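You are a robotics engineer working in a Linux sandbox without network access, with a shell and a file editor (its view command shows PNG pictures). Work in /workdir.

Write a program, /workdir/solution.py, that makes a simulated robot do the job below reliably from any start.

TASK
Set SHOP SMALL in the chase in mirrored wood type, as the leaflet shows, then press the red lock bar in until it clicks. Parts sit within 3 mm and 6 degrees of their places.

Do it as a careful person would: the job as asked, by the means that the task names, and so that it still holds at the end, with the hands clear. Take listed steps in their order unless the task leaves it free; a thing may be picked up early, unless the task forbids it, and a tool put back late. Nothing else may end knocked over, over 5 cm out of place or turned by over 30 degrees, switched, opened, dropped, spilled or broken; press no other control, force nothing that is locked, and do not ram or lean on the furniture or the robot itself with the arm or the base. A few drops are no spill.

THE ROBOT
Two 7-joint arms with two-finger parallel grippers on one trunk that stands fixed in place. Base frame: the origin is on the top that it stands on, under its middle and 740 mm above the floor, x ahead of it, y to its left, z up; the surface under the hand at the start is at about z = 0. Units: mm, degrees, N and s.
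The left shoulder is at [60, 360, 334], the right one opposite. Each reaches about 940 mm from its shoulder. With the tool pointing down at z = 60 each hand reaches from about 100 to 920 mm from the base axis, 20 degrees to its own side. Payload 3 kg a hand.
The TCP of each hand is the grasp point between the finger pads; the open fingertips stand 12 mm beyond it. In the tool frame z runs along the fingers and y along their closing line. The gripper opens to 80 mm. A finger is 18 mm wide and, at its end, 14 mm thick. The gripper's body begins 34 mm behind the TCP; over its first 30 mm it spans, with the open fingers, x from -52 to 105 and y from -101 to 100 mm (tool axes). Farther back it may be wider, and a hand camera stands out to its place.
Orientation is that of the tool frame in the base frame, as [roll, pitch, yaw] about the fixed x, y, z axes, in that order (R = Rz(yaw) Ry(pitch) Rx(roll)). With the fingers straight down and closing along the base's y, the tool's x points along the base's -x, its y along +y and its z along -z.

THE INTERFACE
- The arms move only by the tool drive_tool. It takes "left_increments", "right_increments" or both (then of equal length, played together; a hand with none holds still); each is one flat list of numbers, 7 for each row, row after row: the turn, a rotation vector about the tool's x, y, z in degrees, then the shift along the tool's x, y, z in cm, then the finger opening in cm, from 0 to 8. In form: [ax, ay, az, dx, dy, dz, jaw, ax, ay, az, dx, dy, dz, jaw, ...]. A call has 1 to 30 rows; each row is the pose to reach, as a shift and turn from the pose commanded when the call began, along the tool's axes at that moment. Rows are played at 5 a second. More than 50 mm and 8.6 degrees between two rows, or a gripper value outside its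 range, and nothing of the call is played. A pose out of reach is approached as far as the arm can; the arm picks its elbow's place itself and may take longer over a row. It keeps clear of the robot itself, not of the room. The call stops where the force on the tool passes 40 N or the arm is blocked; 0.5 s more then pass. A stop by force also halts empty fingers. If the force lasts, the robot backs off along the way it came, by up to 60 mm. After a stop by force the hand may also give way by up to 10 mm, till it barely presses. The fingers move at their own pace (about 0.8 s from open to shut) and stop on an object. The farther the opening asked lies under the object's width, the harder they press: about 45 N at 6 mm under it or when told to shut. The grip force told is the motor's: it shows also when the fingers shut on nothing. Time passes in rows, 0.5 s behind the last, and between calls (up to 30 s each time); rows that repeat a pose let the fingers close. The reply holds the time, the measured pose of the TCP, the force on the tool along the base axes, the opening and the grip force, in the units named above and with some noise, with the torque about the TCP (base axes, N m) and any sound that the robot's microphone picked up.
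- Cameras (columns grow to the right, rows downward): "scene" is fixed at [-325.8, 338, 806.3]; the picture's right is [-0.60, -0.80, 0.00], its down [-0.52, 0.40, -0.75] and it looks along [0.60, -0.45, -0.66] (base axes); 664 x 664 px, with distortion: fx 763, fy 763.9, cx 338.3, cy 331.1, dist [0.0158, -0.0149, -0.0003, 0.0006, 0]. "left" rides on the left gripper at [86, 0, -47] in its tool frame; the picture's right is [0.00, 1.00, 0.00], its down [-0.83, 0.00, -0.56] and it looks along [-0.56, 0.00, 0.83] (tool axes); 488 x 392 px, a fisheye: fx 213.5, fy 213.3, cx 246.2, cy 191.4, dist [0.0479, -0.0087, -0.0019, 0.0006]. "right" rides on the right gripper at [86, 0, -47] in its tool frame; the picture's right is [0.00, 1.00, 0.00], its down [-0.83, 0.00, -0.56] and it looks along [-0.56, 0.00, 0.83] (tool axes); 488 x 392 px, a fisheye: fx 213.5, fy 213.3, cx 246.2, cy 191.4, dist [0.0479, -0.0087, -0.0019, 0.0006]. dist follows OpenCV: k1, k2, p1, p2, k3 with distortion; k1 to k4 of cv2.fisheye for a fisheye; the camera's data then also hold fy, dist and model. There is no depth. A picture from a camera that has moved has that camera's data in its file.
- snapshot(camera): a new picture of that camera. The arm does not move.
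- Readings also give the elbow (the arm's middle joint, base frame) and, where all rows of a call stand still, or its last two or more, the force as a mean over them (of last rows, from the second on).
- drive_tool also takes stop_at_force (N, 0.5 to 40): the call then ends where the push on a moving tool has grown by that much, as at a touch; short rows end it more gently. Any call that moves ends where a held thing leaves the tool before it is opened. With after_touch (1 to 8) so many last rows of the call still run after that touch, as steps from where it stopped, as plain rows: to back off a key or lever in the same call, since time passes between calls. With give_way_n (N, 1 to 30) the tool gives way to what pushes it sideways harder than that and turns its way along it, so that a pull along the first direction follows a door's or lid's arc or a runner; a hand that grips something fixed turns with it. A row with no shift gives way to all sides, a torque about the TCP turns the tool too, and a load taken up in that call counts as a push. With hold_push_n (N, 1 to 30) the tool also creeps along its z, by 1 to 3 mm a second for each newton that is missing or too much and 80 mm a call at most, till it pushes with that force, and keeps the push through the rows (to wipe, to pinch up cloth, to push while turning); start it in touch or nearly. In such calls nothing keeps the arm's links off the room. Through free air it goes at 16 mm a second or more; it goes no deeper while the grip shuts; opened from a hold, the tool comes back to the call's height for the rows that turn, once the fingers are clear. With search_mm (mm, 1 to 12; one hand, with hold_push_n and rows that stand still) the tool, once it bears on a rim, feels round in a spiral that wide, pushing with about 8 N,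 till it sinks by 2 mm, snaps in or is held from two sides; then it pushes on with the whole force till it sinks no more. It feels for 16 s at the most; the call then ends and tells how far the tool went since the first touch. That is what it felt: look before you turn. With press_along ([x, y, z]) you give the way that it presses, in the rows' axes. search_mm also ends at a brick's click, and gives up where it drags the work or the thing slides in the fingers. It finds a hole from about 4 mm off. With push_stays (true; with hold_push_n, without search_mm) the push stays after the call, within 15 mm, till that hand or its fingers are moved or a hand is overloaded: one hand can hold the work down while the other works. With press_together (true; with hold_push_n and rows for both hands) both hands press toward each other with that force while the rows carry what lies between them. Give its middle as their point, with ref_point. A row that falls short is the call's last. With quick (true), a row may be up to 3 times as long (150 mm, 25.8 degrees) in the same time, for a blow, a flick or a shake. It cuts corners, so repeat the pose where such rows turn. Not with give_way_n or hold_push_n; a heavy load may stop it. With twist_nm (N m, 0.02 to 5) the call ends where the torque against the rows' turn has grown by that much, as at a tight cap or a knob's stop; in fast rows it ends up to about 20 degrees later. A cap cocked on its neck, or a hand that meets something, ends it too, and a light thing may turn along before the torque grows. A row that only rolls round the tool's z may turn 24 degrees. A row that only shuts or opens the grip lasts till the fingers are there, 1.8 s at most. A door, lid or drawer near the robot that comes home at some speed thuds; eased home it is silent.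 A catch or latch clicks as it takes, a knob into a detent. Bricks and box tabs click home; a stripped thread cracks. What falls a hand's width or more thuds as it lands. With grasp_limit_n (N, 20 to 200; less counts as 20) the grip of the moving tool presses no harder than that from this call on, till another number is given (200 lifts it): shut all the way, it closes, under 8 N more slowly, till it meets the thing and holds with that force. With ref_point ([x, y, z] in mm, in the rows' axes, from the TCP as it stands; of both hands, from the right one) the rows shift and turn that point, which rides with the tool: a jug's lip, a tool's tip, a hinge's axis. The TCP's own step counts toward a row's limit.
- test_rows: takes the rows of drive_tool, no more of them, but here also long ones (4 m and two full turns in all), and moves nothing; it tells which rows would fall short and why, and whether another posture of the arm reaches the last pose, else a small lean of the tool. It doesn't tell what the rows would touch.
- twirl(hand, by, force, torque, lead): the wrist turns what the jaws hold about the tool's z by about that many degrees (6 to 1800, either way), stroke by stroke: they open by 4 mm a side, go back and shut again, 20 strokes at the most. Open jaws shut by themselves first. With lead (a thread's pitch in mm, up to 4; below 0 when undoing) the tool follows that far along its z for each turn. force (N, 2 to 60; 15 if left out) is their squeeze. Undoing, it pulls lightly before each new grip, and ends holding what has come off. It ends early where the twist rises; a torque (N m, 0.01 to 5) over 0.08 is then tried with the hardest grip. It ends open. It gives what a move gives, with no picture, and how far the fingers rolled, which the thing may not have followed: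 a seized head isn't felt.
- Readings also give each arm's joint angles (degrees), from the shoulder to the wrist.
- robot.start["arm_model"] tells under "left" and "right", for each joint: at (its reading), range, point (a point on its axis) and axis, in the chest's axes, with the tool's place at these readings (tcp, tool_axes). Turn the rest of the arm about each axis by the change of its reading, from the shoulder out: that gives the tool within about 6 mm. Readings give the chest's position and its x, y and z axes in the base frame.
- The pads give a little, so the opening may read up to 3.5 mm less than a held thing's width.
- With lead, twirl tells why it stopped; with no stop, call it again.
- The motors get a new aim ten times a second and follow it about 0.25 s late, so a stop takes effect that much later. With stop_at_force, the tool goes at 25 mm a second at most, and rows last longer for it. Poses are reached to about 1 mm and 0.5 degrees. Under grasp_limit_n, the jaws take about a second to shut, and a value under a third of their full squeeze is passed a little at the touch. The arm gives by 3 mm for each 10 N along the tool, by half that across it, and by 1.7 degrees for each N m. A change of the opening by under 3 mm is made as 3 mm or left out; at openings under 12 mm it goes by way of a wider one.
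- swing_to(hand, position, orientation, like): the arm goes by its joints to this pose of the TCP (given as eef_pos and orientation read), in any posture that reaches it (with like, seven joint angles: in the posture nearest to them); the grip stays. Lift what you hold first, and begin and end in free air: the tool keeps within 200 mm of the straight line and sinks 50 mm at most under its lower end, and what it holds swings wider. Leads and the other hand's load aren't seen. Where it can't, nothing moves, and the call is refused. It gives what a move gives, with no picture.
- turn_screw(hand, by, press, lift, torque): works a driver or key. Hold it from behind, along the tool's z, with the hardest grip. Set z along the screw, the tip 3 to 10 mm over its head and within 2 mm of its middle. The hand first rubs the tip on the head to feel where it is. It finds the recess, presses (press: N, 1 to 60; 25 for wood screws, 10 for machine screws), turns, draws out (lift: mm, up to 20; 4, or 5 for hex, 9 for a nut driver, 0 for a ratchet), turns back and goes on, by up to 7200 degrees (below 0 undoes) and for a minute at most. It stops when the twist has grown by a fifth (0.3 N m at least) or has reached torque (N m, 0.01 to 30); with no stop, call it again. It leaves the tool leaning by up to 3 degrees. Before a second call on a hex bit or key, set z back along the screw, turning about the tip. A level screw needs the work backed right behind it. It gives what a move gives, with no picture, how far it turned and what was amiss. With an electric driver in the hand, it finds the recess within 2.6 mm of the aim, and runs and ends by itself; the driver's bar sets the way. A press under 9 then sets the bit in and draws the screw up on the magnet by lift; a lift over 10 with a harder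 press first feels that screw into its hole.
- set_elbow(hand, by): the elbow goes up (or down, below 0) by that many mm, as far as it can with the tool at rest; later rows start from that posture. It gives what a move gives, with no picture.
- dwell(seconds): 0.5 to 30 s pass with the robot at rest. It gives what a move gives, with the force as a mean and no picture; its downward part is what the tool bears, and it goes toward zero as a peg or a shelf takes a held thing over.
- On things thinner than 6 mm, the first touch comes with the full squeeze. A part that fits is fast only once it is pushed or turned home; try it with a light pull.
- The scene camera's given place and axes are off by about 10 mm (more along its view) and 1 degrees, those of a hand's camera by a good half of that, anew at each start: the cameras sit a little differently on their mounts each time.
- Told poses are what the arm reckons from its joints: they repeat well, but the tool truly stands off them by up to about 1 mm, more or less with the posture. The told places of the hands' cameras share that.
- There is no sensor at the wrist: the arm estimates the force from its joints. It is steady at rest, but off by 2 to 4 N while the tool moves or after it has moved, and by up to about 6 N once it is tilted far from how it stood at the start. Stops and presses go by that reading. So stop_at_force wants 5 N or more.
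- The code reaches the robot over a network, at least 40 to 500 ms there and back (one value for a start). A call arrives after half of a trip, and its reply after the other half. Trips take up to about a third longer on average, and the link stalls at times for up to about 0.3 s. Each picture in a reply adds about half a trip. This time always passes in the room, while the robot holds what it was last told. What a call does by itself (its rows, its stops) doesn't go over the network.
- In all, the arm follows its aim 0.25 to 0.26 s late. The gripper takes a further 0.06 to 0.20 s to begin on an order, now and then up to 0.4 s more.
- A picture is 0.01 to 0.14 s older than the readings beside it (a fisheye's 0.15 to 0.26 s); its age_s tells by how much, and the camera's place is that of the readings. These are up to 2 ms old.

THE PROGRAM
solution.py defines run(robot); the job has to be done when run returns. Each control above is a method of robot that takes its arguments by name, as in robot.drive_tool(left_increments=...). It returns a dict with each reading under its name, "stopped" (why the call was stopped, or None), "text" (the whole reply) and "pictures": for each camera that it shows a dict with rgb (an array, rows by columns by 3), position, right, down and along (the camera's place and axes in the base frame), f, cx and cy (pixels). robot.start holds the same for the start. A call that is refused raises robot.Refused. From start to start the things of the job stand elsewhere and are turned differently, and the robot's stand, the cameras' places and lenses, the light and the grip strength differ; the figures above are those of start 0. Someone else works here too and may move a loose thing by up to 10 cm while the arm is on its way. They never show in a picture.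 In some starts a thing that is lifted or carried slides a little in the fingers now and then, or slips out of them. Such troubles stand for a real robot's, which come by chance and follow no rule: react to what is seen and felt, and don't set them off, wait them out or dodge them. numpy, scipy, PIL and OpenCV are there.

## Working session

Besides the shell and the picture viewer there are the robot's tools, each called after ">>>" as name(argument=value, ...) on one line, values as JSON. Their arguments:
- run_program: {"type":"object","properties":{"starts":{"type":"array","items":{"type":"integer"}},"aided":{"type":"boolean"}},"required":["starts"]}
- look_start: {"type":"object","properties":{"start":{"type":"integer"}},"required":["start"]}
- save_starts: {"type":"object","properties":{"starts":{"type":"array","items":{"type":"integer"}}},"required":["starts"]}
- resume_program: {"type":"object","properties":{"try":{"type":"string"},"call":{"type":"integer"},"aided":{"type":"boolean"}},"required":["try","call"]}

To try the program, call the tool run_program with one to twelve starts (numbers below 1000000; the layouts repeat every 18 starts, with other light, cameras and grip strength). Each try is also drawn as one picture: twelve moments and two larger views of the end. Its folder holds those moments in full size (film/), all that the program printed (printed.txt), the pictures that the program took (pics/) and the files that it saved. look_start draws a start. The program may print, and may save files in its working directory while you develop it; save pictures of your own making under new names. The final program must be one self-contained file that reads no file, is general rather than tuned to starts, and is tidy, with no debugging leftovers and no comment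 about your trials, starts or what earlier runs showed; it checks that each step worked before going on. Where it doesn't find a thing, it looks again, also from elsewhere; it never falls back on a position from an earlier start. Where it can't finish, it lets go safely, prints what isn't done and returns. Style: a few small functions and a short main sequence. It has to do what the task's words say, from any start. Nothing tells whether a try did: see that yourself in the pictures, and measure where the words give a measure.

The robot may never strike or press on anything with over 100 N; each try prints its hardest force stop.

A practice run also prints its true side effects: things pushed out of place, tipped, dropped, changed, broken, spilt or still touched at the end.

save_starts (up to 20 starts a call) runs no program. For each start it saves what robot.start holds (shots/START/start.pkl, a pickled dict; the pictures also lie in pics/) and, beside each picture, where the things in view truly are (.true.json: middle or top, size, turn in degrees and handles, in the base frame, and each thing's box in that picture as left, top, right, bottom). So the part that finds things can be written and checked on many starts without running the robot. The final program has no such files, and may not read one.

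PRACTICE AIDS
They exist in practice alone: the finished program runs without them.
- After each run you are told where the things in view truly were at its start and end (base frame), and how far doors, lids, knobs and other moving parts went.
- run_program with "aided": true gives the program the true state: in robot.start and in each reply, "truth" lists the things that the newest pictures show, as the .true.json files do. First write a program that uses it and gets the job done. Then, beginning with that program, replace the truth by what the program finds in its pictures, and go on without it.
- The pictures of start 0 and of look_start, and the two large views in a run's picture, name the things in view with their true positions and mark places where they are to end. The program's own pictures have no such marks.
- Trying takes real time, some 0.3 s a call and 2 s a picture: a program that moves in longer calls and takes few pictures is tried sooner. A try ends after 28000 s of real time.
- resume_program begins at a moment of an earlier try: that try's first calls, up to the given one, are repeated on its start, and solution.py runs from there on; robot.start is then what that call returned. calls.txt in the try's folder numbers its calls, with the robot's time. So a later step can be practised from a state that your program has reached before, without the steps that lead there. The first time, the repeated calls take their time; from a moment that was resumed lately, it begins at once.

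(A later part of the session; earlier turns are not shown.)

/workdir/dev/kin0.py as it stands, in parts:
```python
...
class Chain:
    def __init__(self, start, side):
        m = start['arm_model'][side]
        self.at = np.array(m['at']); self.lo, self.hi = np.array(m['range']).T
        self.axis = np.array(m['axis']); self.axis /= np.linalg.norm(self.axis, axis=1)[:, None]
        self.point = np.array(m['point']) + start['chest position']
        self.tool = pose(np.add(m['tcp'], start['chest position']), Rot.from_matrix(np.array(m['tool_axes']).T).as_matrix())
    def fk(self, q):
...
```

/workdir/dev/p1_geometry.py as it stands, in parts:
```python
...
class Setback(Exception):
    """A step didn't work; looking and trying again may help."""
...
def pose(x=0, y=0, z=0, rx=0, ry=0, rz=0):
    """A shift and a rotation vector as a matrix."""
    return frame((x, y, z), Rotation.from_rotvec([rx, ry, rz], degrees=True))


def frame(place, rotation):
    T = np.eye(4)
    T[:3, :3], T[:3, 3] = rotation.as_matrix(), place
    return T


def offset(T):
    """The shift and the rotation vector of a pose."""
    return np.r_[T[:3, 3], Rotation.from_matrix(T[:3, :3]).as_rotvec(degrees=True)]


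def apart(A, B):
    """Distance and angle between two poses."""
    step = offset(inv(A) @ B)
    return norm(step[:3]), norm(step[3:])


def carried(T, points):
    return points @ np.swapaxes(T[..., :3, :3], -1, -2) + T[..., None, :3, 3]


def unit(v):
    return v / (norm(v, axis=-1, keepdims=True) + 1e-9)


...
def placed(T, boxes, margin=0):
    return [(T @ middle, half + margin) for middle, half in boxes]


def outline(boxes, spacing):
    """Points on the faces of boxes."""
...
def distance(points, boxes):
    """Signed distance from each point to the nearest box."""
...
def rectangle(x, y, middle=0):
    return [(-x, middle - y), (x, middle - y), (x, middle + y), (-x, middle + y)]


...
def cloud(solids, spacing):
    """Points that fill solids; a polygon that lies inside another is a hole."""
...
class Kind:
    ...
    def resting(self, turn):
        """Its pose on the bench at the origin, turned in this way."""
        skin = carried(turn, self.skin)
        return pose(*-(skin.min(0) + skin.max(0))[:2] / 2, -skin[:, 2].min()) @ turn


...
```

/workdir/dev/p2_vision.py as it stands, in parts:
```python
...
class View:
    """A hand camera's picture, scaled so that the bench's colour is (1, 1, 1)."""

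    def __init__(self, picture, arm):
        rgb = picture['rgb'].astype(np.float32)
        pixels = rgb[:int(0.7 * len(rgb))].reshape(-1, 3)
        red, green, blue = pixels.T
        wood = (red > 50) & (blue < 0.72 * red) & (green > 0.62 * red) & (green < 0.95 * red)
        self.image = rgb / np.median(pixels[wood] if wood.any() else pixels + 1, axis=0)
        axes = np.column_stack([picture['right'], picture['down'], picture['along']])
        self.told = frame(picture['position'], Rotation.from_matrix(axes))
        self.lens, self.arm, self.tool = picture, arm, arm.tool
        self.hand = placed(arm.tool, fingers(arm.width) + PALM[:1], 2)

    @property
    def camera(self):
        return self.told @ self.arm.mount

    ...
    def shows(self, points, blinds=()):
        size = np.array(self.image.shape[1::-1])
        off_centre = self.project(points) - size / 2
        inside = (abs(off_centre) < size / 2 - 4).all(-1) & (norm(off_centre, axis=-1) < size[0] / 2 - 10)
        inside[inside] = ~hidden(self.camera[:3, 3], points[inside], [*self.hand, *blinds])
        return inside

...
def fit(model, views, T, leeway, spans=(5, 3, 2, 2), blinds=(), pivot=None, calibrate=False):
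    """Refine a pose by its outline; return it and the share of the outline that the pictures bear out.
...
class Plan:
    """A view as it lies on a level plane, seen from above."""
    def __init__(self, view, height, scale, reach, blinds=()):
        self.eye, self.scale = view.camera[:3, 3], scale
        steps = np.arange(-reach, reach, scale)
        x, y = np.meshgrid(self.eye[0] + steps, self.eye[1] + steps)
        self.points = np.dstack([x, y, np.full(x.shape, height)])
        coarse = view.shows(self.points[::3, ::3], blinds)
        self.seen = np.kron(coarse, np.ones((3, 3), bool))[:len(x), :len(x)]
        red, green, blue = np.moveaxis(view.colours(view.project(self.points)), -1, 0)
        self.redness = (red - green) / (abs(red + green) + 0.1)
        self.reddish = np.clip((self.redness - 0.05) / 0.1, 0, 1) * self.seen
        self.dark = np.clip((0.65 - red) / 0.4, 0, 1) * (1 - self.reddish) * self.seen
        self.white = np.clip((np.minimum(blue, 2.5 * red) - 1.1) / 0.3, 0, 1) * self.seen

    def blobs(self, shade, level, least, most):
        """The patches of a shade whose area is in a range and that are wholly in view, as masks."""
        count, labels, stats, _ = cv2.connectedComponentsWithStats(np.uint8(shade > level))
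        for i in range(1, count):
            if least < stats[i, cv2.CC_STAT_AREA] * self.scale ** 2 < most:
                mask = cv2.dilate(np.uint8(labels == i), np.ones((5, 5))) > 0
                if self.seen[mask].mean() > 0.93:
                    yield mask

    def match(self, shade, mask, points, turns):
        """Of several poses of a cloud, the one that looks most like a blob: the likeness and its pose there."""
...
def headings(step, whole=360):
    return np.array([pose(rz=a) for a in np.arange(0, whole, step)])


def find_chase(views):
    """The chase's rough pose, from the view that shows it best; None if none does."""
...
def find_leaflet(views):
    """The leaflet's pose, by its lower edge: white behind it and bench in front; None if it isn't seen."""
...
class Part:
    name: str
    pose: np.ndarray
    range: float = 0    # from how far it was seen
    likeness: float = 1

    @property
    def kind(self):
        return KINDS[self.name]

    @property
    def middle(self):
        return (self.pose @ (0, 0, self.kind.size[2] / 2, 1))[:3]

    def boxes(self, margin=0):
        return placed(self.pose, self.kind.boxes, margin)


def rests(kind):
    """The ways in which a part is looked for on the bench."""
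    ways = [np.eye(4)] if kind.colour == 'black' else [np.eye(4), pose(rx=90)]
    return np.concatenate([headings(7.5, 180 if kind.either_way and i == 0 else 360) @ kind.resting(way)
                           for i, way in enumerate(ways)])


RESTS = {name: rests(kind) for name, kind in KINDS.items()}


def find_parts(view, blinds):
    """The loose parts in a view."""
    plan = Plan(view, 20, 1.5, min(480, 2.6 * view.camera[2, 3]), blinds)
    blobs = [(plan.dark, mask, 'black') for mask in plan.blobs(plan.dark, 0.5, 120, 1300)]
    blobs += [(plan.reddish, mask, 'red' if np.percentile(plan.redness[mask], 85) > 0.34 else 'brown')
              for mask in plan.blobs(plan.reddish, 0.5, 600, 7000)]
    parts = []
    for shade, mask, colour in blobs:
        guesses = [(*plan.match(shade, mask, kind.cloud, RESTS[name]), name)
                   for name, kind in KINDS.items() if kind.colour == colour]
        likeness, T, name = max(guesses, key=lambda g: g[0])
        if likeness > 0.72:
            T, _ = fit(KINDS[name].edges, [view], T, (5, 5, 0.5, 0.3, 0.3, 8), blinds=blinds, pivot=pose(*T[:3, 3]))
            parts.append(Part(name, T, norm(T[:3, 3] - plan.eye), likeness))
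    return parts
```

View /tmp/m0.png

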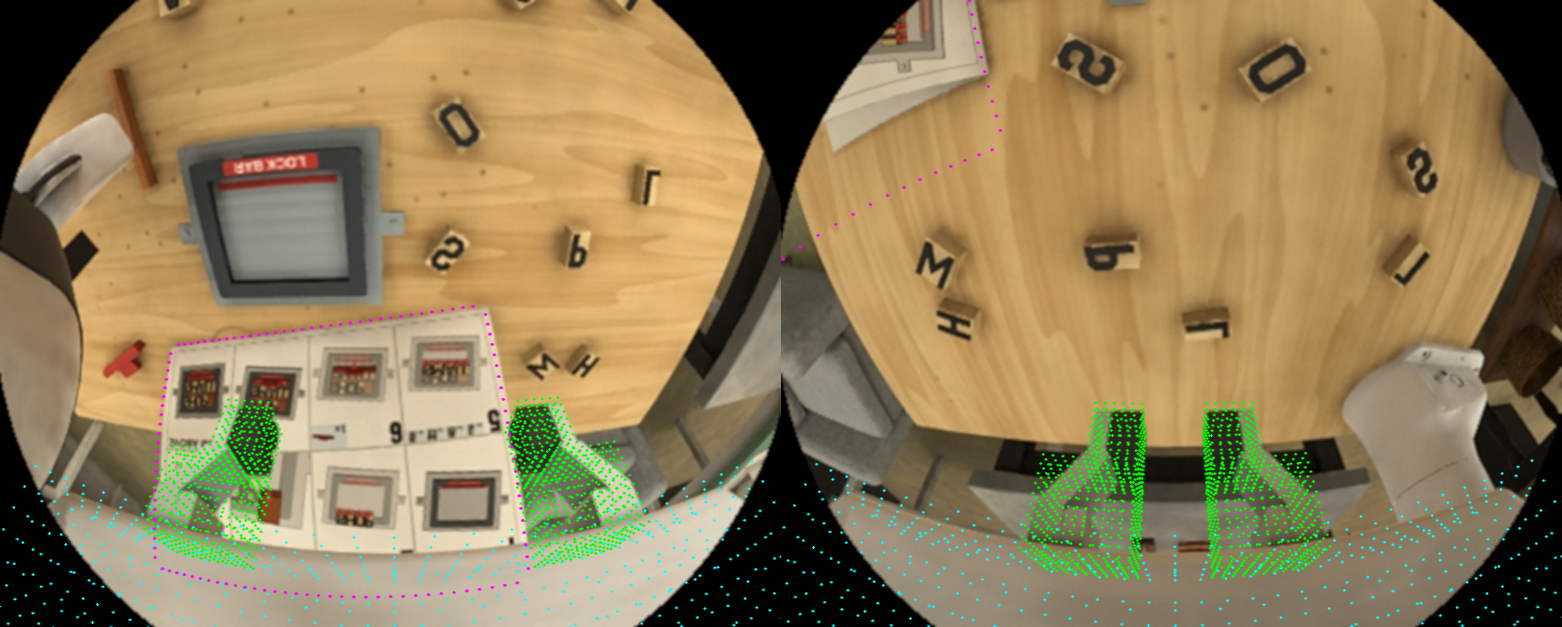

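```bash
cd /workdir; python3 - <<'EOF'
s=open('dev/p2_vision.py').read()
s=s.replace("""    def __init__(self, picture, arm):
""","""    def __init__(self, picture, arm, blinds):
""").replace("""        self.hand = placed(arm.tool, fingers(arm.width) + PALM[:1], 2)
""","""        self.blinds = placed(arm.tool, fingers(arm.width) + PALM[:1], 1.5) + blinds
""").replace("[*self.hand, *blinds]","[*self.blinds, *blinds]")
s=s.replace("""        coarse = view.shows(self.points[::3, ::3], blinds)
""","""        coarse = view.shows(self.eye + (self.points[::3, ::3] - self.eye) / (1 - height / self.eye[2]), blinds)
""")
s=s.replace("""        self.white = np.clip(""","""        self.bench = (abs(self.redness) < 0.07) & (abs(blue - green) < 0.25 * green) & (green > 0.4)
        self.white = np.clip(""")
s=s.replace("""                if self.seen[mask].mean() > 0.93:
                    yield mask
""","""                around = cv2.dilate(np.uint8(mask), np.ones((13, 13))) > mask
                if self.seen[mask].mean() > 0.9 and self.bench[around].mean() >= on_bench:
                    yield mask
""").replace("def blobs(self, shade, level, least, most):","def blobs(self, shade, level, least, most, on_bench=0.0):")
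i=s.index("def rests(kind)")
s=s[:i]+'''def rests(kind):
    """The ways in which a part may lie on the bench, each at all headings."""
    upright = headings(7.5, 180 if kind.either_way else 360)
    return [upright] if kind.colour == 'black' else [upright, headings(7.5) @ kind.resting(pose(rx=90))]


def refit(part, view, blinds, leeway=(5, 5, 0.5, 0.3, 0.3, 8)):
    """A part as a view shows it, starting from where it is thought to be."""
    if part.name == 'bar':
        leeway = np.maximum(leeway, (0, 0, 1, 3, 3, 0))    # it rocks on its side
    T, support = fit(part.kind.edges, [view], part.pose, leeway, blinds=blinds, pivot=pose(*part.middle))
    covered = 1 - view.shows(carried(T, part.kind.cloud[::7]), blinds).mean()
    return Part(part.name, T, norm(part.middle - view.camera[:3, 3]) + 1000 * covered, support)


def find_parts(view, blinds):
    """The loose parts in a view."""
    plan = Plan(view, 20, 1.5, min(520, 2.6 * view.camera[2, 3]), blinds)
    blobs = [(plan.dark, mask, 'black') for mask in plan.blobs(plan.dark, 0.5, 120, 1300, 0.2)]
    blobs += [(plan.reddish, mask, 'red' if np.percentile(plan.redness[mask], 85) > 0.34 else 'brown')
              for mask in plan.blobs(plan.reddish, 0.5, 600, 7000, 0.2)]
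    parts = []
    for shade, mask, colour in blobs:
        guesses = [(*plan.match(shade, mask, kind.cloud, turns), name)
                   for name, kind in KINDS.items() if kind.colour == colour for turns in rests(kind)]
        best = max(likeness for likeness, _, _ in guesses)
        fits = [(likeness, refit(Part(name, T), view, blinds)) for likeness, T, name in guesses
                if likeness > max(0.72, best - 0.07)]
        if fits:
            likeness, part = max(fits, key=lambda f: f[0] + 0.3 * f[1].support)
            part.likeness = likeness
            if part.support > 0.45:
                parts.append(part)
    return parts


'''
s=s.replace("""    range: float = 0    # from how far it was seen
    likeness: float = 1
""","""    range: float = 0      # from how far it was seen
    support: float = 1    # how much of its outline was seen
""")
open('dev/p2_vision.py','w').write(s)
EOF
cat > dev/p3_arm.py <<'EOF'
# ------------------------------------------------------------------ the arms

DOWN = pose(ry=180)
LIFT = 40    # how far a hand hovers above where it grips or lets go
PALM = [box((-24, -101, -100), (24, 101, -34)), box((-52, -45, -85), (-24, 45, -42)),
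        box((24, -18, -85), (105, 18, -55)), box((66, -18, -55), (92, 18, -34))]
PALM_POINTS = outline(placed(np.eye(4), PALM, 3), 35)
MAST = [box((-48, -48, 0), (48, 48, 100)), box((-112, -30, 95), (78, 30, 128)),
        box((-25, -25, 0), (25, 25, 900), pose(z=110, ry=-18))]


def fingers(opening):
    """Tips and shanks, in the tool frame."""
    inner = opening / 2
    finger = [box((-9, inner, -9), (9, inner + 14.5, 12)), box((-11, inner, -36), (11, inner + 26, -9))]
    return finger + placed(pose(rz=180), finger)


def hand_points(opening):
    return np.vstack([PALM_POINTS, outline(fingers(opening)[::2], 9.5), outline(fingers(opening)[1::2], 30)])


def raised(T, by=LIFT):
    return pose(z=by) @ T


class Arm:
    def __init__(self, robot, side):
        self.robot, self.side, self.out = robot, side, 1 if side == 'left' else -1
        model, chest = robot.start['arm_model'][side], robot.start['chest position']
        self.zero, self.axes, self.pivots = np.array(model['at']), unit(np.array(model['axis'])), np.add(model['point'], chest)
        self.low, self.high = (np.array(model['range']) + (4, -4)).T
        self.zero_tool = frame(np.add(model['tcp'], chest), Rotation.from_matrix(np.transpose(model['tool_axes'])))
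        self.shoulder = self.pivots[0]
        self.base = placed(pose(*self.shoulder[:2]), [box((-155, -95, 0), (72, 95, 20)), box((-135, -70, 0), (62, 70, 140)),
                                                      box((-58, -58, 0), (58, 58, 390))])
        self.mount = np.eye(4)    # how the camera truly sits, against its told place
        self.jaw, self.parked = 80, False
        self.note(robot.start)

    def note(self, reply):
        self.tool = frame(reply[f'{self.side}_eef_pos'],
                          Rotation.from_euler('xyz', reply[f'{self.side}_orientation'], degrees=True))
        self.joints = np.array(reply[f'{self.side}_joint angles'])
        self.width = reply[f'{self.side}_grip_width']
        return reply

    def drive(self, poses=(), jaw=None, step=25, rest=0, **options):
        """Go in straight lines through poses, at most step mm a row, and rest there for some rows."""
        self.jaw = self.jaw if jaw is None else jaw
        path = [self.tool]
        for target in poses:
            start, way = path[-1], offset(inv(path[-1]) @ target)
            count = int(max(norm(way[:3]) / step, norm(way[3:]) / min(step, 8))) + 1
            path += [start @ pose(*way * (i + 1) / count) for i in range(count)]
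        path = path[1:] + path[-1:] * rest
        for first in range(0, len(path), 30):
            rows = [offset(inv(self.tool) @ T) for T in path[first:first + 30]]
            flat = [float(v) for row in rows for v in (*row[3:], *row[:3] / 10, self.jaw / 10)]
            reply = self.note(self.robot.drive_tool(**{f'{self.side}_increments': flat}, **options))
            if reply['stopped']:
                break
        return reply

    def swing(self, joints):
        target = self.chain(joints[None])[0][0]
        self.parked = False
        try:
            reply = self.note(self.robot.swing_to(
                hand=self.side, position=target[:3, 3].tolist(), like=joints.tolist(),
                orientation=Rotation.from_matrix(target[:3, :3]).as_euler('xyz', degrees=True).tolist()))
        except self.robot.Refused as refusal:
            raise Setback(f'the {self.side} arm was refused a move: {refusal}') from None
        if reply['stopped'] or apart(self.tool, target)[0] > 5:
            raise Setback(f"the {self.side} arm didn't arrive: {reply['stopped']}")

    def chain(self, joints):
        """For postures: the tool's poses, and the points and axes of the joints."""
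        T, pivots, axes = np.eye(4)[None].repeat(len(joints), 0), [], []
        for angles, pivot, axis in zip((joints - self.zero).T, self.pivots, self.axes):
            pivots.append(T[:, :3, :3] @ pivot + T[:, :3, 3])
            axes.append(T[:, :3, :3] @ axis)
            link = np.eye(4)[None].repeat(len(joints), 0)
            link[:, :3, :3] = Rotation.from_rotvec(np.outer(angles, axis), degrees=True).as_matrix()
            link[:, :3, 3] = pivot - link[:, :3, :3] @ pivot
            T = T @ link
        return T @ self.zero_tool, np.stack(pivots, 1), np.stack(axes, 1)

    def solve(self, targets, joints, rounds=25):
        """Postures for tool poses, each from a first guess, and whether they reach."""
        step = np.zeros_like(joints)
        for _ in range(rounds):
            tools, pivots, axes = self.chain(joints)
            turn = Rotation.from_matrix(targets[:, :3, :3] @ tools[:, :3, :3].swapaxes(1, 2)).as_rotvec()
            error = np.hstack([targets[:, :3, 3] - tools[:, :3, 3], 200 * turn])
            stuck = ((joints <= self.low) & (step <= 0)) | ((joints >= self.high) & (step >= 0))
            ease = np.where(stuck, 0.02, (1, 1, 0.4, 1, 1, 1, 1))
            J = np.concatenate([np.cross(axes, tools[:, None, :3, 3] - pivots), 200 * axes], 2) * ease[..., None]
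            step = np.degrees(J @ np.linalg.solve(J.swapaxes(1, 2) @ J + 30 * np.eye(6), error[..., None]))[..., 0] * ease
            joints = np.clip(joints + step / np.maximum(1, abs(step).max(1, keepdims=True) / 25), self.low, self.high)
        return joints, norm(error, axis=1) < 0.5

    def links(self, joints):
        """For postures: the tool's poses, and balls that cover the arm from the upper arm on, with their radii."""
        tools, pivots, axes = self.chain(joints)
        elbow, wrist, flange, back = pivots[:, 3], pivots[:, 4], pivots[:, 6], -tools[:, :3, 2]
        balls = [0.4 * pivots[:, 0] + 0.6 * elbow, elbow, (2 * elbow + wrist) / 3, (elbow + 2 * wrist) / 3,
                 wrist + 55 * axes[:, 5], wrist - 55 * axes[:, 5], flange + 107 * back, flange + 30 * back]
        return tools, np.stack(balls, 1), np.array([80, 100, 70, 75, 62, 62, 58, 58])

    def boxes(self):
        """The room that this arm takes up as it stands."""
        _, balls, radii = self.links(self.joints[None])
        shoulder = box((-58, -130, -75), (58, 130, 60), pose(*self.shoulder, rz=-self.out * self.joints[0]))
        return [*self.base, shoulder, *placed(self.tool, PALM + fingers(self.width)),
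                *[box(ball - 0.9 * r, ball + 0.9 * r) for ball, r in zip(balls[0], radii)]]

    def clearance(self, joints, points, tall, low=()):
        """For postures: the least gap to tall and low obstacles. The points ride with the tool."""
        tools, balls, radii = self.links(joints)
        return np.min([distance(carried(tools, points), [*tall, *low, *placed(np.eye(4), self.base, 8)]).min(1),
                       (distance(balls, [*tall, *low[:1]]) - radii).min(1),
                       (distance(balls[:, 4:], self.base) - radii[4:]).min(1)], axis=0)

    def postures(self, targets, tall, lift=LIFT):
        """For tool poses: the easiest posture a lift above each, from which it is reached, and its cost (inf if none)."""
        shapes = np.array([(*shape, roll) for roll in (-135, 45) for shape in
                           [(0, 20, 0, 130, 0, 30), (-30, 15, 10, 163, -115, 0), (30, 15, -10, 163, 115, 0)]], float)
        targets = np.repeat(targets, len(shapes), axis=0)
        guesses = np.resize(shapes, (len(targets), 7))
        reach = targets[:, :2, 3] - self.shoulder[:2]
        guesses[:, 0] -= self.out * np.degrees(np.arctan2(reach[:, 1], reach[:, 0]))
        lower, reached = self.solve(targets, guesses)
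        upper, hovers = self.solve(raised(targets, lift), lower, 8)
        good = reached & hovers & (abs(upper - lower).max(1) < 30) & (abs(lower[:, 2]) < 80) & (lower[:, 3] > 35)
        cost = np.where(good, 0, np.inf)
        for joints in (lower[good], upper[good]) if good.any() else ():
            gap = self.clearance(joints, PALM_POINTS, tall)
            slack = np.minimum(joints - self.low, self.high - joints)
            cost[good] += (np.where(gap > 0, np.exp(-abs(gap) / 8), np.inf) + np.exp(-slack / 5).sum(1)
                           + (joints[:, 2] / 70) ** 2 + (joints[:, 4] / 120) ** 2 + np.exp((35 - joints[:, 3]) / 12))
        best = cost.reshape(-1, len(shapes)).argmin(1) + np.arange(0, len(cost), len(shapes))
        return upper[best], cost[best]

    def route(self, goal, points, tall, low):
        """The postures to swing through on a clear way to a goal posture."""
        allowed = min(0, *self.clearance(np.array([self.joints, goal]), points, tall, low) - 1)
        stops, legs = [self.joints, goal], {}

        def clear(leg):
            if leg not in legs:
                a, b = stops[leg[0]], stops[leg[1]]
                joints = np.linspace(a, b, int(abs(b - a).max() / 4) + 3)
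                tcp = self.chain(joints)[0][:, :3, 3]
                legs[leg] = (norm(tcp - np.linspace(tcp[0], tcp[-1], len(tcp)), axis=1).max() < 170
                             and tcp[:, 2].min() > min(tcp[0, 2], tcp[-1, 2]) - 40
                             and self.clearance(joints, points, tall, low).min() >= allowed)
            return legs[leg]

        if clear((0, 1)):
            return [goal]
        asides = [(0, 0, 25), (0, 0, 60), (0, 0, 140), (0, 0, 280), *[(x, y, 40) for x, y in rectangle(80, 80)], (-170, 0, 60)]
        guesses = np.repeat(np.linspace(self.joints, goal, 5), len(asides), axis=0)
        targets = self.chain(guesses)[0]
        targets[:, :3, 3] += np.tile(asides, (5, 1))
        ways, reached = self.solve(targets, guesses, 15)
        stops += list(ways[reached & (self.clearance(ways, points, tall, low) > 0)])
        heights = self.chain(np.array(stops))[0][:, 2, 3]
        paths = [(0, *via, 1) for count in (1, 2) for via in itertools.permutations(range(2, len(stops)), count)]
        paths.sort(key=lambda p: sum(norm(stops[a] - stops[b]) + 15 + 0.3 * heights[b] for a, b in zip(p, p[1:])))
        for path in paths:
            if all(clear(leg) for leg in ((0, path[1]), (path[-2], 1), *zip(path, path[1:]))):
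                return [stops[i] for i in path[1:]]
        raise Setback(f'the {self.side} arm finds no clear way')


EOF
cat > dev/p4_job.py <<'EOF'
# ------------------------------------------------------------------ what is where

def slab(height):
    return box((-2000, -2000, -500), (2000, 2000, height))


def hand_at(x, y, z, heading):
    """A tool pose with the fingers down and the camera looking along a heading."""
    return pose(x, y, z, rz=heading) @ DOWN


# Hand poses from which the left camera looks over the bench; the right one's are their mirror images.
OVERVIEW = [(420, 250, 310, 0), (400, 220, 310, 180)]
SEARCH = [(450, 480, 200, 0), (380, 480, 200, 180), (330, 60, 200, 0), (300, 60, 220, 180), (400, 250, 200, 90),
          (400, 250, 200, -90), (100, 690, 220, -90), (-20, 90, 320, 180), (640, 330, 320, -90), (640, 330, 320, 90)]


class Bench:
    """The robot at its bench, and what it knows of the things there."""

    def __init__(self, robot):
        self.robot = robot
        self.arms = [Arm(robot, 'left'), Arm(robot, 'right')]
        self.chase = self.leaflet = None
        self.loose, self.set = [], []

    def other(self, arm):
        return self.arms[1 - self.arms.index(arm)]

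    def tall(self, arm, parked=True):
        """What an arm has to keep clear of, with the other arm parked or as it stands."""
        other = self.other(arm)
        leaflet = [slab(275)] if self.leaflet is None else placed(self.leaflet, LEAFLET_BOXES, 8)
        return leaflet + placed(np.eye(4), MAST + other.boxes(other.park if parked else other.joints), 10)

    def low(self, but=None):
        """The bench, the chase and the parts, which the fingers have to keep clear of."""
        parts = [b for part in self.loose + self.set if part is not but for b in part.boxes(1.5)]
        return [slab(1.5)] + placed(self.chase, CHASE_WALLS + CHASE_PLATE, 1) + parts

    def travel(self, arm, joints, load=None):
        """Swing an arm to a posture above all parts, with the other arm out of its way."""
        other = self.other(arm)
        if not other.parked and joints is not arm.park:
            self.travel(other, other.park)
        points = hand_points(arm.width) if load is None else np.vstack([hand_points(arm.width), load])
        low = [slab(32)] + [b for part in self.loose + self.set if part.middle[2] > 17 for b in part.boxes(3)]
        for stop in arm.route(joints, points, self.tall(arm, parked=False), low):
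            arm.swing(stop)
        arm.parked = joints is arm.park

    def hover(self, arm, tool):
        joints, cost = arm.postures(tool[None], self.tall(arm), 0)
        if np.isinf(cost[0]):
            raise Setback(f"the {arm.side} hand can't get there")
        self.travel(arm, joints[0])

    def snap(self, arm, jaw=None):
        arm.drive(jaw=jaw, rest=2 if jaw in (None, arm.jaw) else 5)
        other = self.other(arm)
        picture = self.robot.snapshot(camera=arm.side)['pictures'][arm.side]
        return View(picture, arm, MAST + arm.base + other.boxes(other.joints))

    def views(self, arm, tools):
        """Pictures from those of some tool poses that the arm can get to."""
        for tool in tools:
            try:
                self.hover(arm, tool)
            except Setback:
                continue
            yield self.snap(arm, 80)

    def sweep(self, spots):
        for arm in self.arms:
            yield from self.views(arm, [hand_at(x, arm.out * y, z, arm.out * turn) for x, y, z, turn in spots])

    def blinds(self):
        return placed(self.leaflet, LEAFLET_BOXES, 6) + placed(self.chase, [box((-85, -77, 0), (85, 77, RIM + 1))]) + \
            [b for part in self.set for b in part.boxes(1)]

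    def notice(self, view):
        """Bring the list of loose parts up to date with a view."""
        found, kept = find_parts(view, self.blinds()), []
        for old in self.loose:
            twins = [part for part in found if distance(part.middle[None], old.boxes(6)) < 0]
            if twins:
                if min(part.range for part in twins) > max(old.range + 20, 230):
                    found = [part for part in found if part not in twins] + [old]
                continue
            again = refit(old, view, placed(self.leaflet, LEAFLET_BOXES, 6))
            if again.range > 330:
                kept.append(old)
            elif again.support > 0.6:
                kept.append(again if again.range < max(old.range, 230) else old)
        self.loose = kept + found

    def survey(self):
        """Find the chase, the leaflet and the parts, and measure against the chase how the cameras sit."""
        for arm in self.arms:
            arm.drive([raised(arm.tool, max(0, 320 - arm.tool[2, 3]))], 80)
        views, further = list(self.sweep(OVERVIEW)), self.sweep([(x, y, 320, turn) for x, y, _, turn in SEARCH])
        self.chase, self.leaflet = find_chase(views), find_leaflet(views)
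        while self.chase is None or self.leaflet is None:
            views.append(next(further, None))
            if views[-1] is None:
                raise Setback("the chase or the leaflet can't be found")
            self.chase, self.leaflet = find_chase(views), find_leaflet(views)
        for arm in self.arms[::-1]:
            close = list(self.views(arm, [self.chase @ pose(rz=turn) @ hand_at(-15, 0, 120, 0) for turn in (0, 90, 180)]))
            own = close + [view for view in views if view.arm is arm]
            self.chase, support = fit(CHASE_EDGES, own, self.chase, (10, 10, 0.1, 0.05, 0.05, 4),
                                      (14, 10, 7, 5, 3, 2, 2), calibrate=True)
            if len(close) < 2 or support < 0.6:
                raise Setback(f"the {arm.side} camera can't be checked against the chase")
            views += close
        self.leaflet = find_leaflet(views[:len(views) - 6])
        for view in views:
            self.notice(view)

    def find(self, name):
        """A loose part of this name; the one nearest to the chase goes first."""
        further = self.sweep(OVERVIEW + SEARCH)
        while not any(part.name == name for part in self.loose):
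            view = next(further, None)
            if view is None:
                raise Setback(f"the {name} can't be found")
            self.notice(view)
        return min((part for part in self.loose if part.name == name),
                   key=lambda part: norm(part.middle - self.chase[:3, 3]))


# ------------------------------------------------------------------ choosing a grip

SPARE = 12    # how much wider than a part the fingers come down


@dataclass
class Move:
    """A way to carry a part: the arm, its pose in the part's frame, and its postures above both ends."""
    arm: Arm
    grip: np.ndarray
    width: float
    start: np.ndarray
    cost: float
    goal: np.ndarray = None
    end: np.ndarray = None


def setting_grips(kind):
    height, width = kind.grip
    return [(pose(z=height, rz=turn) @ DOWN, width, 0) for turn in (0, 180)]


def laying_grips(kind):
    """Grips from all sides and at several depths, each with its width and its cost."""
    onto = [pose(rz=90), np.eye(4), pose(rx=90)]
    return [(pose(*point) @ onto[axis] @ pose(ry=lean) @ pose(z=back, rz=turn) @ DOWN, width, back / 10)
            for point, axis, width in kind.holds for lean in np.arange(0, 360, 7.5) for turn in (0, 180)
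            for back in (0, 5, 10)]


def approaches(bench, arm, part, tools, widths):
    """For tool poses at a part: the postures above them and their costs (inf where the hand has no room)."""
    joints, costs = np.zeros((len(tools), 7)), np.full(len(tools), np.inf)
    tall = bench.tall(arm)
    obstacles = tall + bench.low(but=part)
    lean = np.degrees(np.arccos(np.clip(-tools[:, 2, 2], -1, 1)))
    for width in set(widths):
        mine = (lean < 56) & (abs(tools[:, 2, 1]) < 0.2) & (np.array(widths) == width)
        gap = distance(carried(tools[mine], hand_points(width + SPARE)), obstacles).min(1, initial=np.inf)
        costs[mine] = np.where(gap > 0, np.exp(-abs(gap) / 2) + (lean[mine] / 35) ** 2, np.inf)
    free = np.isfinite(costs)
    if free.any():
        joints[free], strain = arm.postures(tools[free], tall)
        costs[free] += strain
    return joints, costs


def pickups(bench, part, grips):
    """The ways to take a part up with these grips, the easiest first."""
    moves = []
    for arm in bench.arms:
        joints, costs = approaches(bench, arm, part, part.pose @ np.array([g[0] for g in grips]), [g[1] for g in grips])
        for (grip, width, extra), start, cost in zip(grips, joints, costs):
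            failures = sum(arm is a and apart(T, part.pose @ grip) < (15, 20) for a, T in bench.failed)
            if np.isfinite(cost):
                moves.append(Move(arm, grip, width, start, cost + extra + 0.4 * arm.parked + 4 * failures))
    return sorted(moves, key=lambda move: move.cost)


def plan_setting(bench, part, goal):
    """The easiest move that takes a part straight to its goal in the chase; None if there is none."""
    moves = []
    goals = [goal, goal @ pose(rz=180)] if part.kind.either_way else [goal]
    for move in pickups(bench, part, setting_grips(part.kind)):
        ends, costs = move.arm.postures(np.array(goals) @ move.grip, bench.tall(move.arm), LIFT - BED)
        moves += [replace(move, goal=T, end=end, cost=move.cost + cost + abs(end - move.start).max() / 400)
                  for T, end, cost in zip(goals, ends, costs) if np.isfinite(cost)]
    return min(moves, key=lambda move: move.cost, default=None)


def free_spots(bench, part):
    """A few places near the chase with room for a part and the fingers, the roomiest first."""
    spots = carried(bench.chase, np.array([(x, y, 3.0) for x in range(-300, 301, 30) for y in range(-210, 31, 30)]))
    room = np.minimum(distance(spots, bench.low(but=part)[1:]) - part.kind.size.max() / 2,
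                      distance(spots, placed(bench.leaflet, LEAFLET_BOXES) + MAST + [b for arm in bench.arms for b in arm.base]) - 110)
    chosen = []
    for i in np.argsort(-room):
        if room[i] > 12 and len(chosen) < 5 and all(norm(spots[i] - spot) > 100 for spot in chosen):
            chosen.append(spots[i])
    return [pose(x, y) for x, y, _ in chosen]


def plan_laying(bench, part, goal):
    """A move that lays a part out on the bench, upright if possible, so that it is nearer to being set."""
    starts = pickups(bench, part, laying_grips(part.kind))
    spots = np.array([spot @ turn for spot in free_spots(bench, part) for turn in headings(45)]).reshape(-1, 4, 4)
    upright = part.pose[2, 2] > 0.7
    as_it_lies = part.kind.resting(pose(*[0] * 3, *offset(part.pose)[3:]))
    for rest in [np.eye(4)] if upright else [np.eye(4), as_it_lies]:
        moves = []
        for move in [m for m in starts if (rest @ m.grip)[2, 2] < -0.55][:12]:
            ends, costs = approaches(bench, move.arm, part, spots @ rest @ move.grip, [move.width] * len(spots))
            moves += [replace(move, goal=T, end=end, cost=move.cost + cost + abs(end - move.start).max() / 200)
                      for T, end, cost in zip(spots @ rest, ends, costs) if np.isfinite(cost)]
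        for move in sorted(moves, key=lambda m: m.cost)[:10]:
            if move.goal[2, 2] < 0.7 or bench.imagine(part, move.goal, goal):
                return move
    return None


EOF
```

```text
(no output)
```

```bash
cd /workdir/dev; ls -la; cat p1_geometry.py
```

```text
total 96
drwxr-xr-x 2 agent agent  4096 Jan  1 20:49 .
drwxr-xr-x 7 agent agent  4096 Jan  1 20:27 ..
-rw-r--r-- 1 agent agent  1596 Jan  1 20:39 base.py
-rw-r--r-- 1 agent agent  1405 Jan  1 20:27 e1.py
-rw-r--r-- 1 agent agent  2307 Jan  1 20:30 e2.py
-rw-r--r-- 1 agent agent  2872 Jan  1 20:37 e3.py
-rw-r--r-- 1 agent agent  4424 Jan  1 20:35 fitchase.py
-rw-r--r-- 1 agent agent  1339 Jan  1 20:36 glyphs.py
-rw-r--r-- 1 agent agent  1810 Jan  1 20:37 kin0.py
-rw-r--r-- 1 agent agent  9134 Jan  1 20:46 p1_geometry.py
-rw-r--r-- 1 agent agent 11973 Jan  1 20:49 p2_vision.py
-rw-r--r-- 1 agent agent 10358 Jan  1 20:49 p3_arm.py
-rw-r--r-- 1 agent agent 11220 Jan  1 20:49 p4_job.py
-rw-r--r-- 1 agent agent  1943 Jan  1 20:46 t_vis.py
-rw-r--r-- 1 agent agent  1151 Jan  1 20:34 vis0.py
"""Set SHOP SMALL in the chase in mirrored wood type and press the lock bar home.

The hand cameras find the chase, the leaflet and the parts by fitting their outlines.
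Each part is gripped from above, measured against the chase while it hangs over it, lowered
with room to spare and slid home. A part that can't be gripped that way is first laid out anew.
Units are mm, degrees and N; poses are 4 x 4 matrices in the base frame.
"""
import itertools
from dataclasses import dataclass

import cv2
import numpy as np
from numpy.linalg import inv, norm
from scipy.spatial.transform import Rotation


class Setback(Exception):
    """A step didn't work; looking and trying again may help."""


# ------------------------------------------------------------------ geometry

def pose(x=0, y=0, z=0, rx=0, ry=0, rz=0):
    """A shift and a rotation vector as a matrix."""
    return frame((x, y, z), Rotation.from_rotvec([rx, ry, rz], degrees=True))


def frame(place, rotation):
    T = np.eye(4)
    T[:3, :3], T[:3, 3] = rotation.as_matrix(), place
    return T


def offset(T):
    """The shift and the rotation vector of a pose."""
    return np.r_[T[:3, 3], Rotation.from_matrix(T[:3, :3]).as_rotvec(degrees=True)]


def apart(A, B):
    """Distance and angle between two poses."""
    step = offset(inv(A) @ B)
    return norm(step[:3]), norm(step[3:])


def carried(T, points):
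    return points @ np.swapaxes(T[..., :3, :3], -1, -2) + T[..., None, :3, 3]


def unit(v):
    return v / (norm(v, axis=-1, keepdims=True) + 1e-9)


def box(low, high, within=np.eye(4)):
    return within @ pose(*np.add(low, high) / 2), np.subtract(high, low) / 2


def placed(T, boxes, margin=0):
    return [(T @ middle, half + margin) for middle, half in boxes]


def outline(boxes, spacing):
    """Points on the faces of boxes."""
    points = []
    for middle, half in boxes:
        steps = [np.linspace(-1, 1, int(np.ceil(2 * h / spacing)) + 1) for h in half]
        grid = np.array(list(itertools.product(*steps)))
        points.append(carried(middle, grid[abs(grid).max(1) == 1] * half))
    return np.vstack(points)


def distance(points, boxes):
    """Signed distance from each point to the nearest box."""
    least = np.full(points.shape[:-1], np.inf)
    for middle, half in boxes:
        d = abs((points - middle[:3, 3]) @ middle[:3, :3]) - half
        least = np.minimum(least, norm(np.maximum(d, 0), axis=-1) + np.minimum(d.max(-1), 0))
    return least


def hidden(eye, points, boxes):
    """Whether a box stands between the eye and each point."""
    hit = np.zeros(points.shape[:-1], bool)
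    for middle, half in boxes:
        start, ray = (eye - middle[:3, 3]) @ middle[:3, :3], (points - eye) @ middle[:3, :3] + 1e-9
        a, b = (-half - start) / ray, (half - start) / ray
        enter, leave = np.minimum(a, b).max(-1), np.maximum(a, b).min(-1)
        hit |= (enter < leave) & (leave > 0) & (enter < 0.99)
    return hit


# ------------------------------------------------------------------ the things of the job

# Colour weights that are high on a thing and low around it, in a picture where the bench is (1, 1, 1).
DARK, RED, WHITE = (-0.5, -0.5, 0), (1, -1, 0), (0, 0, 0.6)


def rectangle(x, y, middle=0):
    return [(-x, middle - y), (x, middle - y), (x, middle + y), (-x, middle + y)]


def edges(colour, layers, spacing=2.5):
    """Samples along the edges of a solid that is given as (height, polygon) layers.

    A row holds a point, the normals of the two faces that meet there, and the colour weights.
    """
    rings = np.array([[(x, y, z) for x, y in polygon] for z, polygon in layers], float)
    ahead = np.roll(rings, -1, axis=1)
    sides = unit(np.cross((ahead - rings)[:-1], rings[1:] - rings[:-1]))
    cap = np.tile([0, 0, 1.0], (1, rings.shape[1], 1))
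    faces = np.concatenate([-cap, sides, cap])
    lines = [(rings, ahead, faces[:-1], faces[1:]), (rings[:-1], rings[1:], np.roll(sides, 1, axis=1), sides)]
    rows = []
    for group in lines:
        for a, b, one, other in zip(*(g.reshape(-1, 3) for g in group)):
            count = int(norm(b - a) / spacing)
            rows += [[*(a + (b - a) * (i + 1) / count), *one, *other, *colour] for i in range(count - 1)]
    return np.array(rows)


def prism(polygon, bottom, top):
    return [(bottom, polygon), (top, polygon)]


def cloud(solids, spacing):
    """Points that fill solids; a polygon that lies inside another is a hole."""
    points = []
    for z in np.arange(0.5, max(s[-1][0] for s in solids), max(spacing, 1.5)):
        sheet = np.zeros((401, 401), np.uint8)
        polygons = [np.int32(np.array(s[-1][1]) / spacing * 16 + 3200) for s in solids if s[0][0] <= z <= s[-1][0]]
        cv2.fillPoly(sheet, polygons, 1, shift=4)
        y, x = np.nonzero(sheet)
        points.append(np.column_stack([(x - 200) * spacing, (y - 200) * spacing, np.full(len(x), z)]))
    return np.vstack(points)


class Kind:
    """What a part looks like and how it is held. Its frame is at the middle of its foot, z up."""

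    def __init__(self, colour, solids, boxes, either_way, grip, holds):
        self.colour, self.boxes, self.either_way = colour, boxes, either_way
        self.edges = np.vstack([edges(DARK if colour == 'black' else RED, s) for s in solids])
        self.cloud = cloud(solids, 1.0 if colour == 'black' else 1.5)
        self.skin = outline(boxes, 22)
        self.size = np.ptp(self.skin, axis=0)
        self.grip = grip      # TCP height and width, for setting it in the chase
        self.holds = holds    # point, closing axis and width, for laying it out anew

    def resting(self, turn):
        """Its pose on the bench at the origin, turned in this way."""
        skin = carried(turn, self.skin)
        return pose(*-(skin.min(0) + skin.max(0))[:2] / 2, -skin[:, 2].min()) @ turn


def letter(width, either_way, *strokes):
    return Kind('black', [prism(s, 20, 23) for s in strokes], [box((-width / 2, -21, 0), (width / 2, 21, 23))],
                either_way, (23.5, 42), [((0, 0, 11), 1, 42), ((0, 0, 11), 0, width)])


def spacer(x, y, grip, holds):
    return Kind('brown', [prism(rectangle(x, y), 0, 18)], [box((-x, -y, 0), (x, y, 18))], True, grip, holds)


def twice(half):
    """A polygon from its half, by a half turn."""
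    return half + [(-x, -y) for x, y in half]


def mirrored(half):
    """A polygon from its right half."""
    return half + [(-x, y) for x, y in reversed(half) if x]


KINDS = {
    'S': letter(24, True, twice([(-5, -19), (5, -19), (10.5, -13.5), (10.5, -7.5), (4.5, -7.5), (4.5, -13),
                                 (-4.5, -13), (-4.5, -3), (5, -3), (10.5, 2.5), (10.5, 13.5)])),
    'H': letter(28, True, twice([(-12.5, -19), (-6.5, -19), (-6.5, -3), (6.5, -3), (6.5, -19), (12.5, -19)])),
    'O': letter(26, True, twice([(-6, -19), (6, -19), (11.5, -13.5), (11.5, 13.5)]), rectangle(5.5, 13)[::-1]),
    'P': letter(22, False, [(3.5, -19), (9.5, -19), (9.5, 19), (-4, 19), (-9.5, 13.5), (-9.5, 1), (-4, -4.5),
                            (3.5, -4.5)], rectangle(3.5, 5.75, 7.25)[::-1]),
    'M': letter(35, False, mirrored([(0, -9.5), (10, 7), (10, -19), (16, -19), (16, 19), (9.5, 19), (0, 3)])),
    'A': letter(31, False, mirrored([(5, -9), (7.8, -19), (14, -19), (4.8, 19)]), [(-3.2, -3), (0, 11), (3.2, -3)]),
    'L': letter(20, False, [(-8.5, -19), (8.5, -19), (8.5, 19), (2.5, 19), (2.5, -13), (-8.5, -13)]),
    'block': spacer(15, 21, (23.5, 42), [((0, 0, 9), 1, 42), ((0, 0, 9), 0, 30)]),
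    'strip': spacer(65, 5, (19, 10), [((x, 0, 9), 1, 10) for x in (0, -45, 45)]),
    'bar': Kind('red', [[(0, rectangle(62, 7)), (7, rectangle(65, 10)), (15, rectangle(65, 10))],
                        prism(rectangle(25, 6), 15, 36)],
                [box((-65, -10, 0), (65, 10, 15)), box((-25, -6, 15), (25, 6, 36))],
                True, (37.5, 12), [((0, 0, 28), 0, 50), ((-48, 0, 7.5), 2, 15), ((48, 0, 7.5), 2, 15)]),
}

# The chase's frame is on the bench under the middle of its opening, y away from the lock bar.
BED, RIM, HALF_WIDTH, HALF_DEPTH = 6.0, 16.0, 65.6, 57.6
OUTSIDE, OPENING, LABEL = rectangle(83.6, 75.6), rectangle(HALF_WIDTH, HALF_DEPTH), rectangle(45.1, 6.7, -66.5)
CHASE_EDGES = np.vstack([edges(DARK, prism(OUTSIDE, BED, RIM), 6), edges(DARK, prism(OPENING[::-1], BED, RIM), 6),
                         edges(RED, prism(LABEL, RIM, RIM + 0.1), 4),
                         edges(RED, prism(rectangle(59.9, 3.7, -47.2), BED, BED + 0.1), 4)])
CHASE_CLOUD = cloud([prism(p, RIM - 4, RIM) for p in (OUTSIDE, OPENING, LABEL)], 3.0)
CHASE_WALLS = [box((-84, y, 0), (84, y + 18.4, RIM)) for y in (-76, HALF_DEPTH)] + \
              [box((x, -76, 0), (x + 18.4, 76, RIM)) for x in (-84, HALF_WIDTH)]
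CHASE_PLATE = [box((-100, -93, 0), (100, 93, BED)), box((-120, -12, 0), (120, 12, BED))]

# The leaflet's frame is under the middle of its lower edge, y away from the reader.
SHEET = pose(rx=63)
LEAFLET_EDGES = edges(WHITE, prism(rectangle(210, 148.5, 148.5), -0.1, 0), 12)
LEAFLET_BOXES = [box((-210, 0, -6), (210, 297, 0), SHEET), box((-210, 0, 0), (210, 193, 4)),
                 box((-160, 100, 0), (160, 193, 200))]
```

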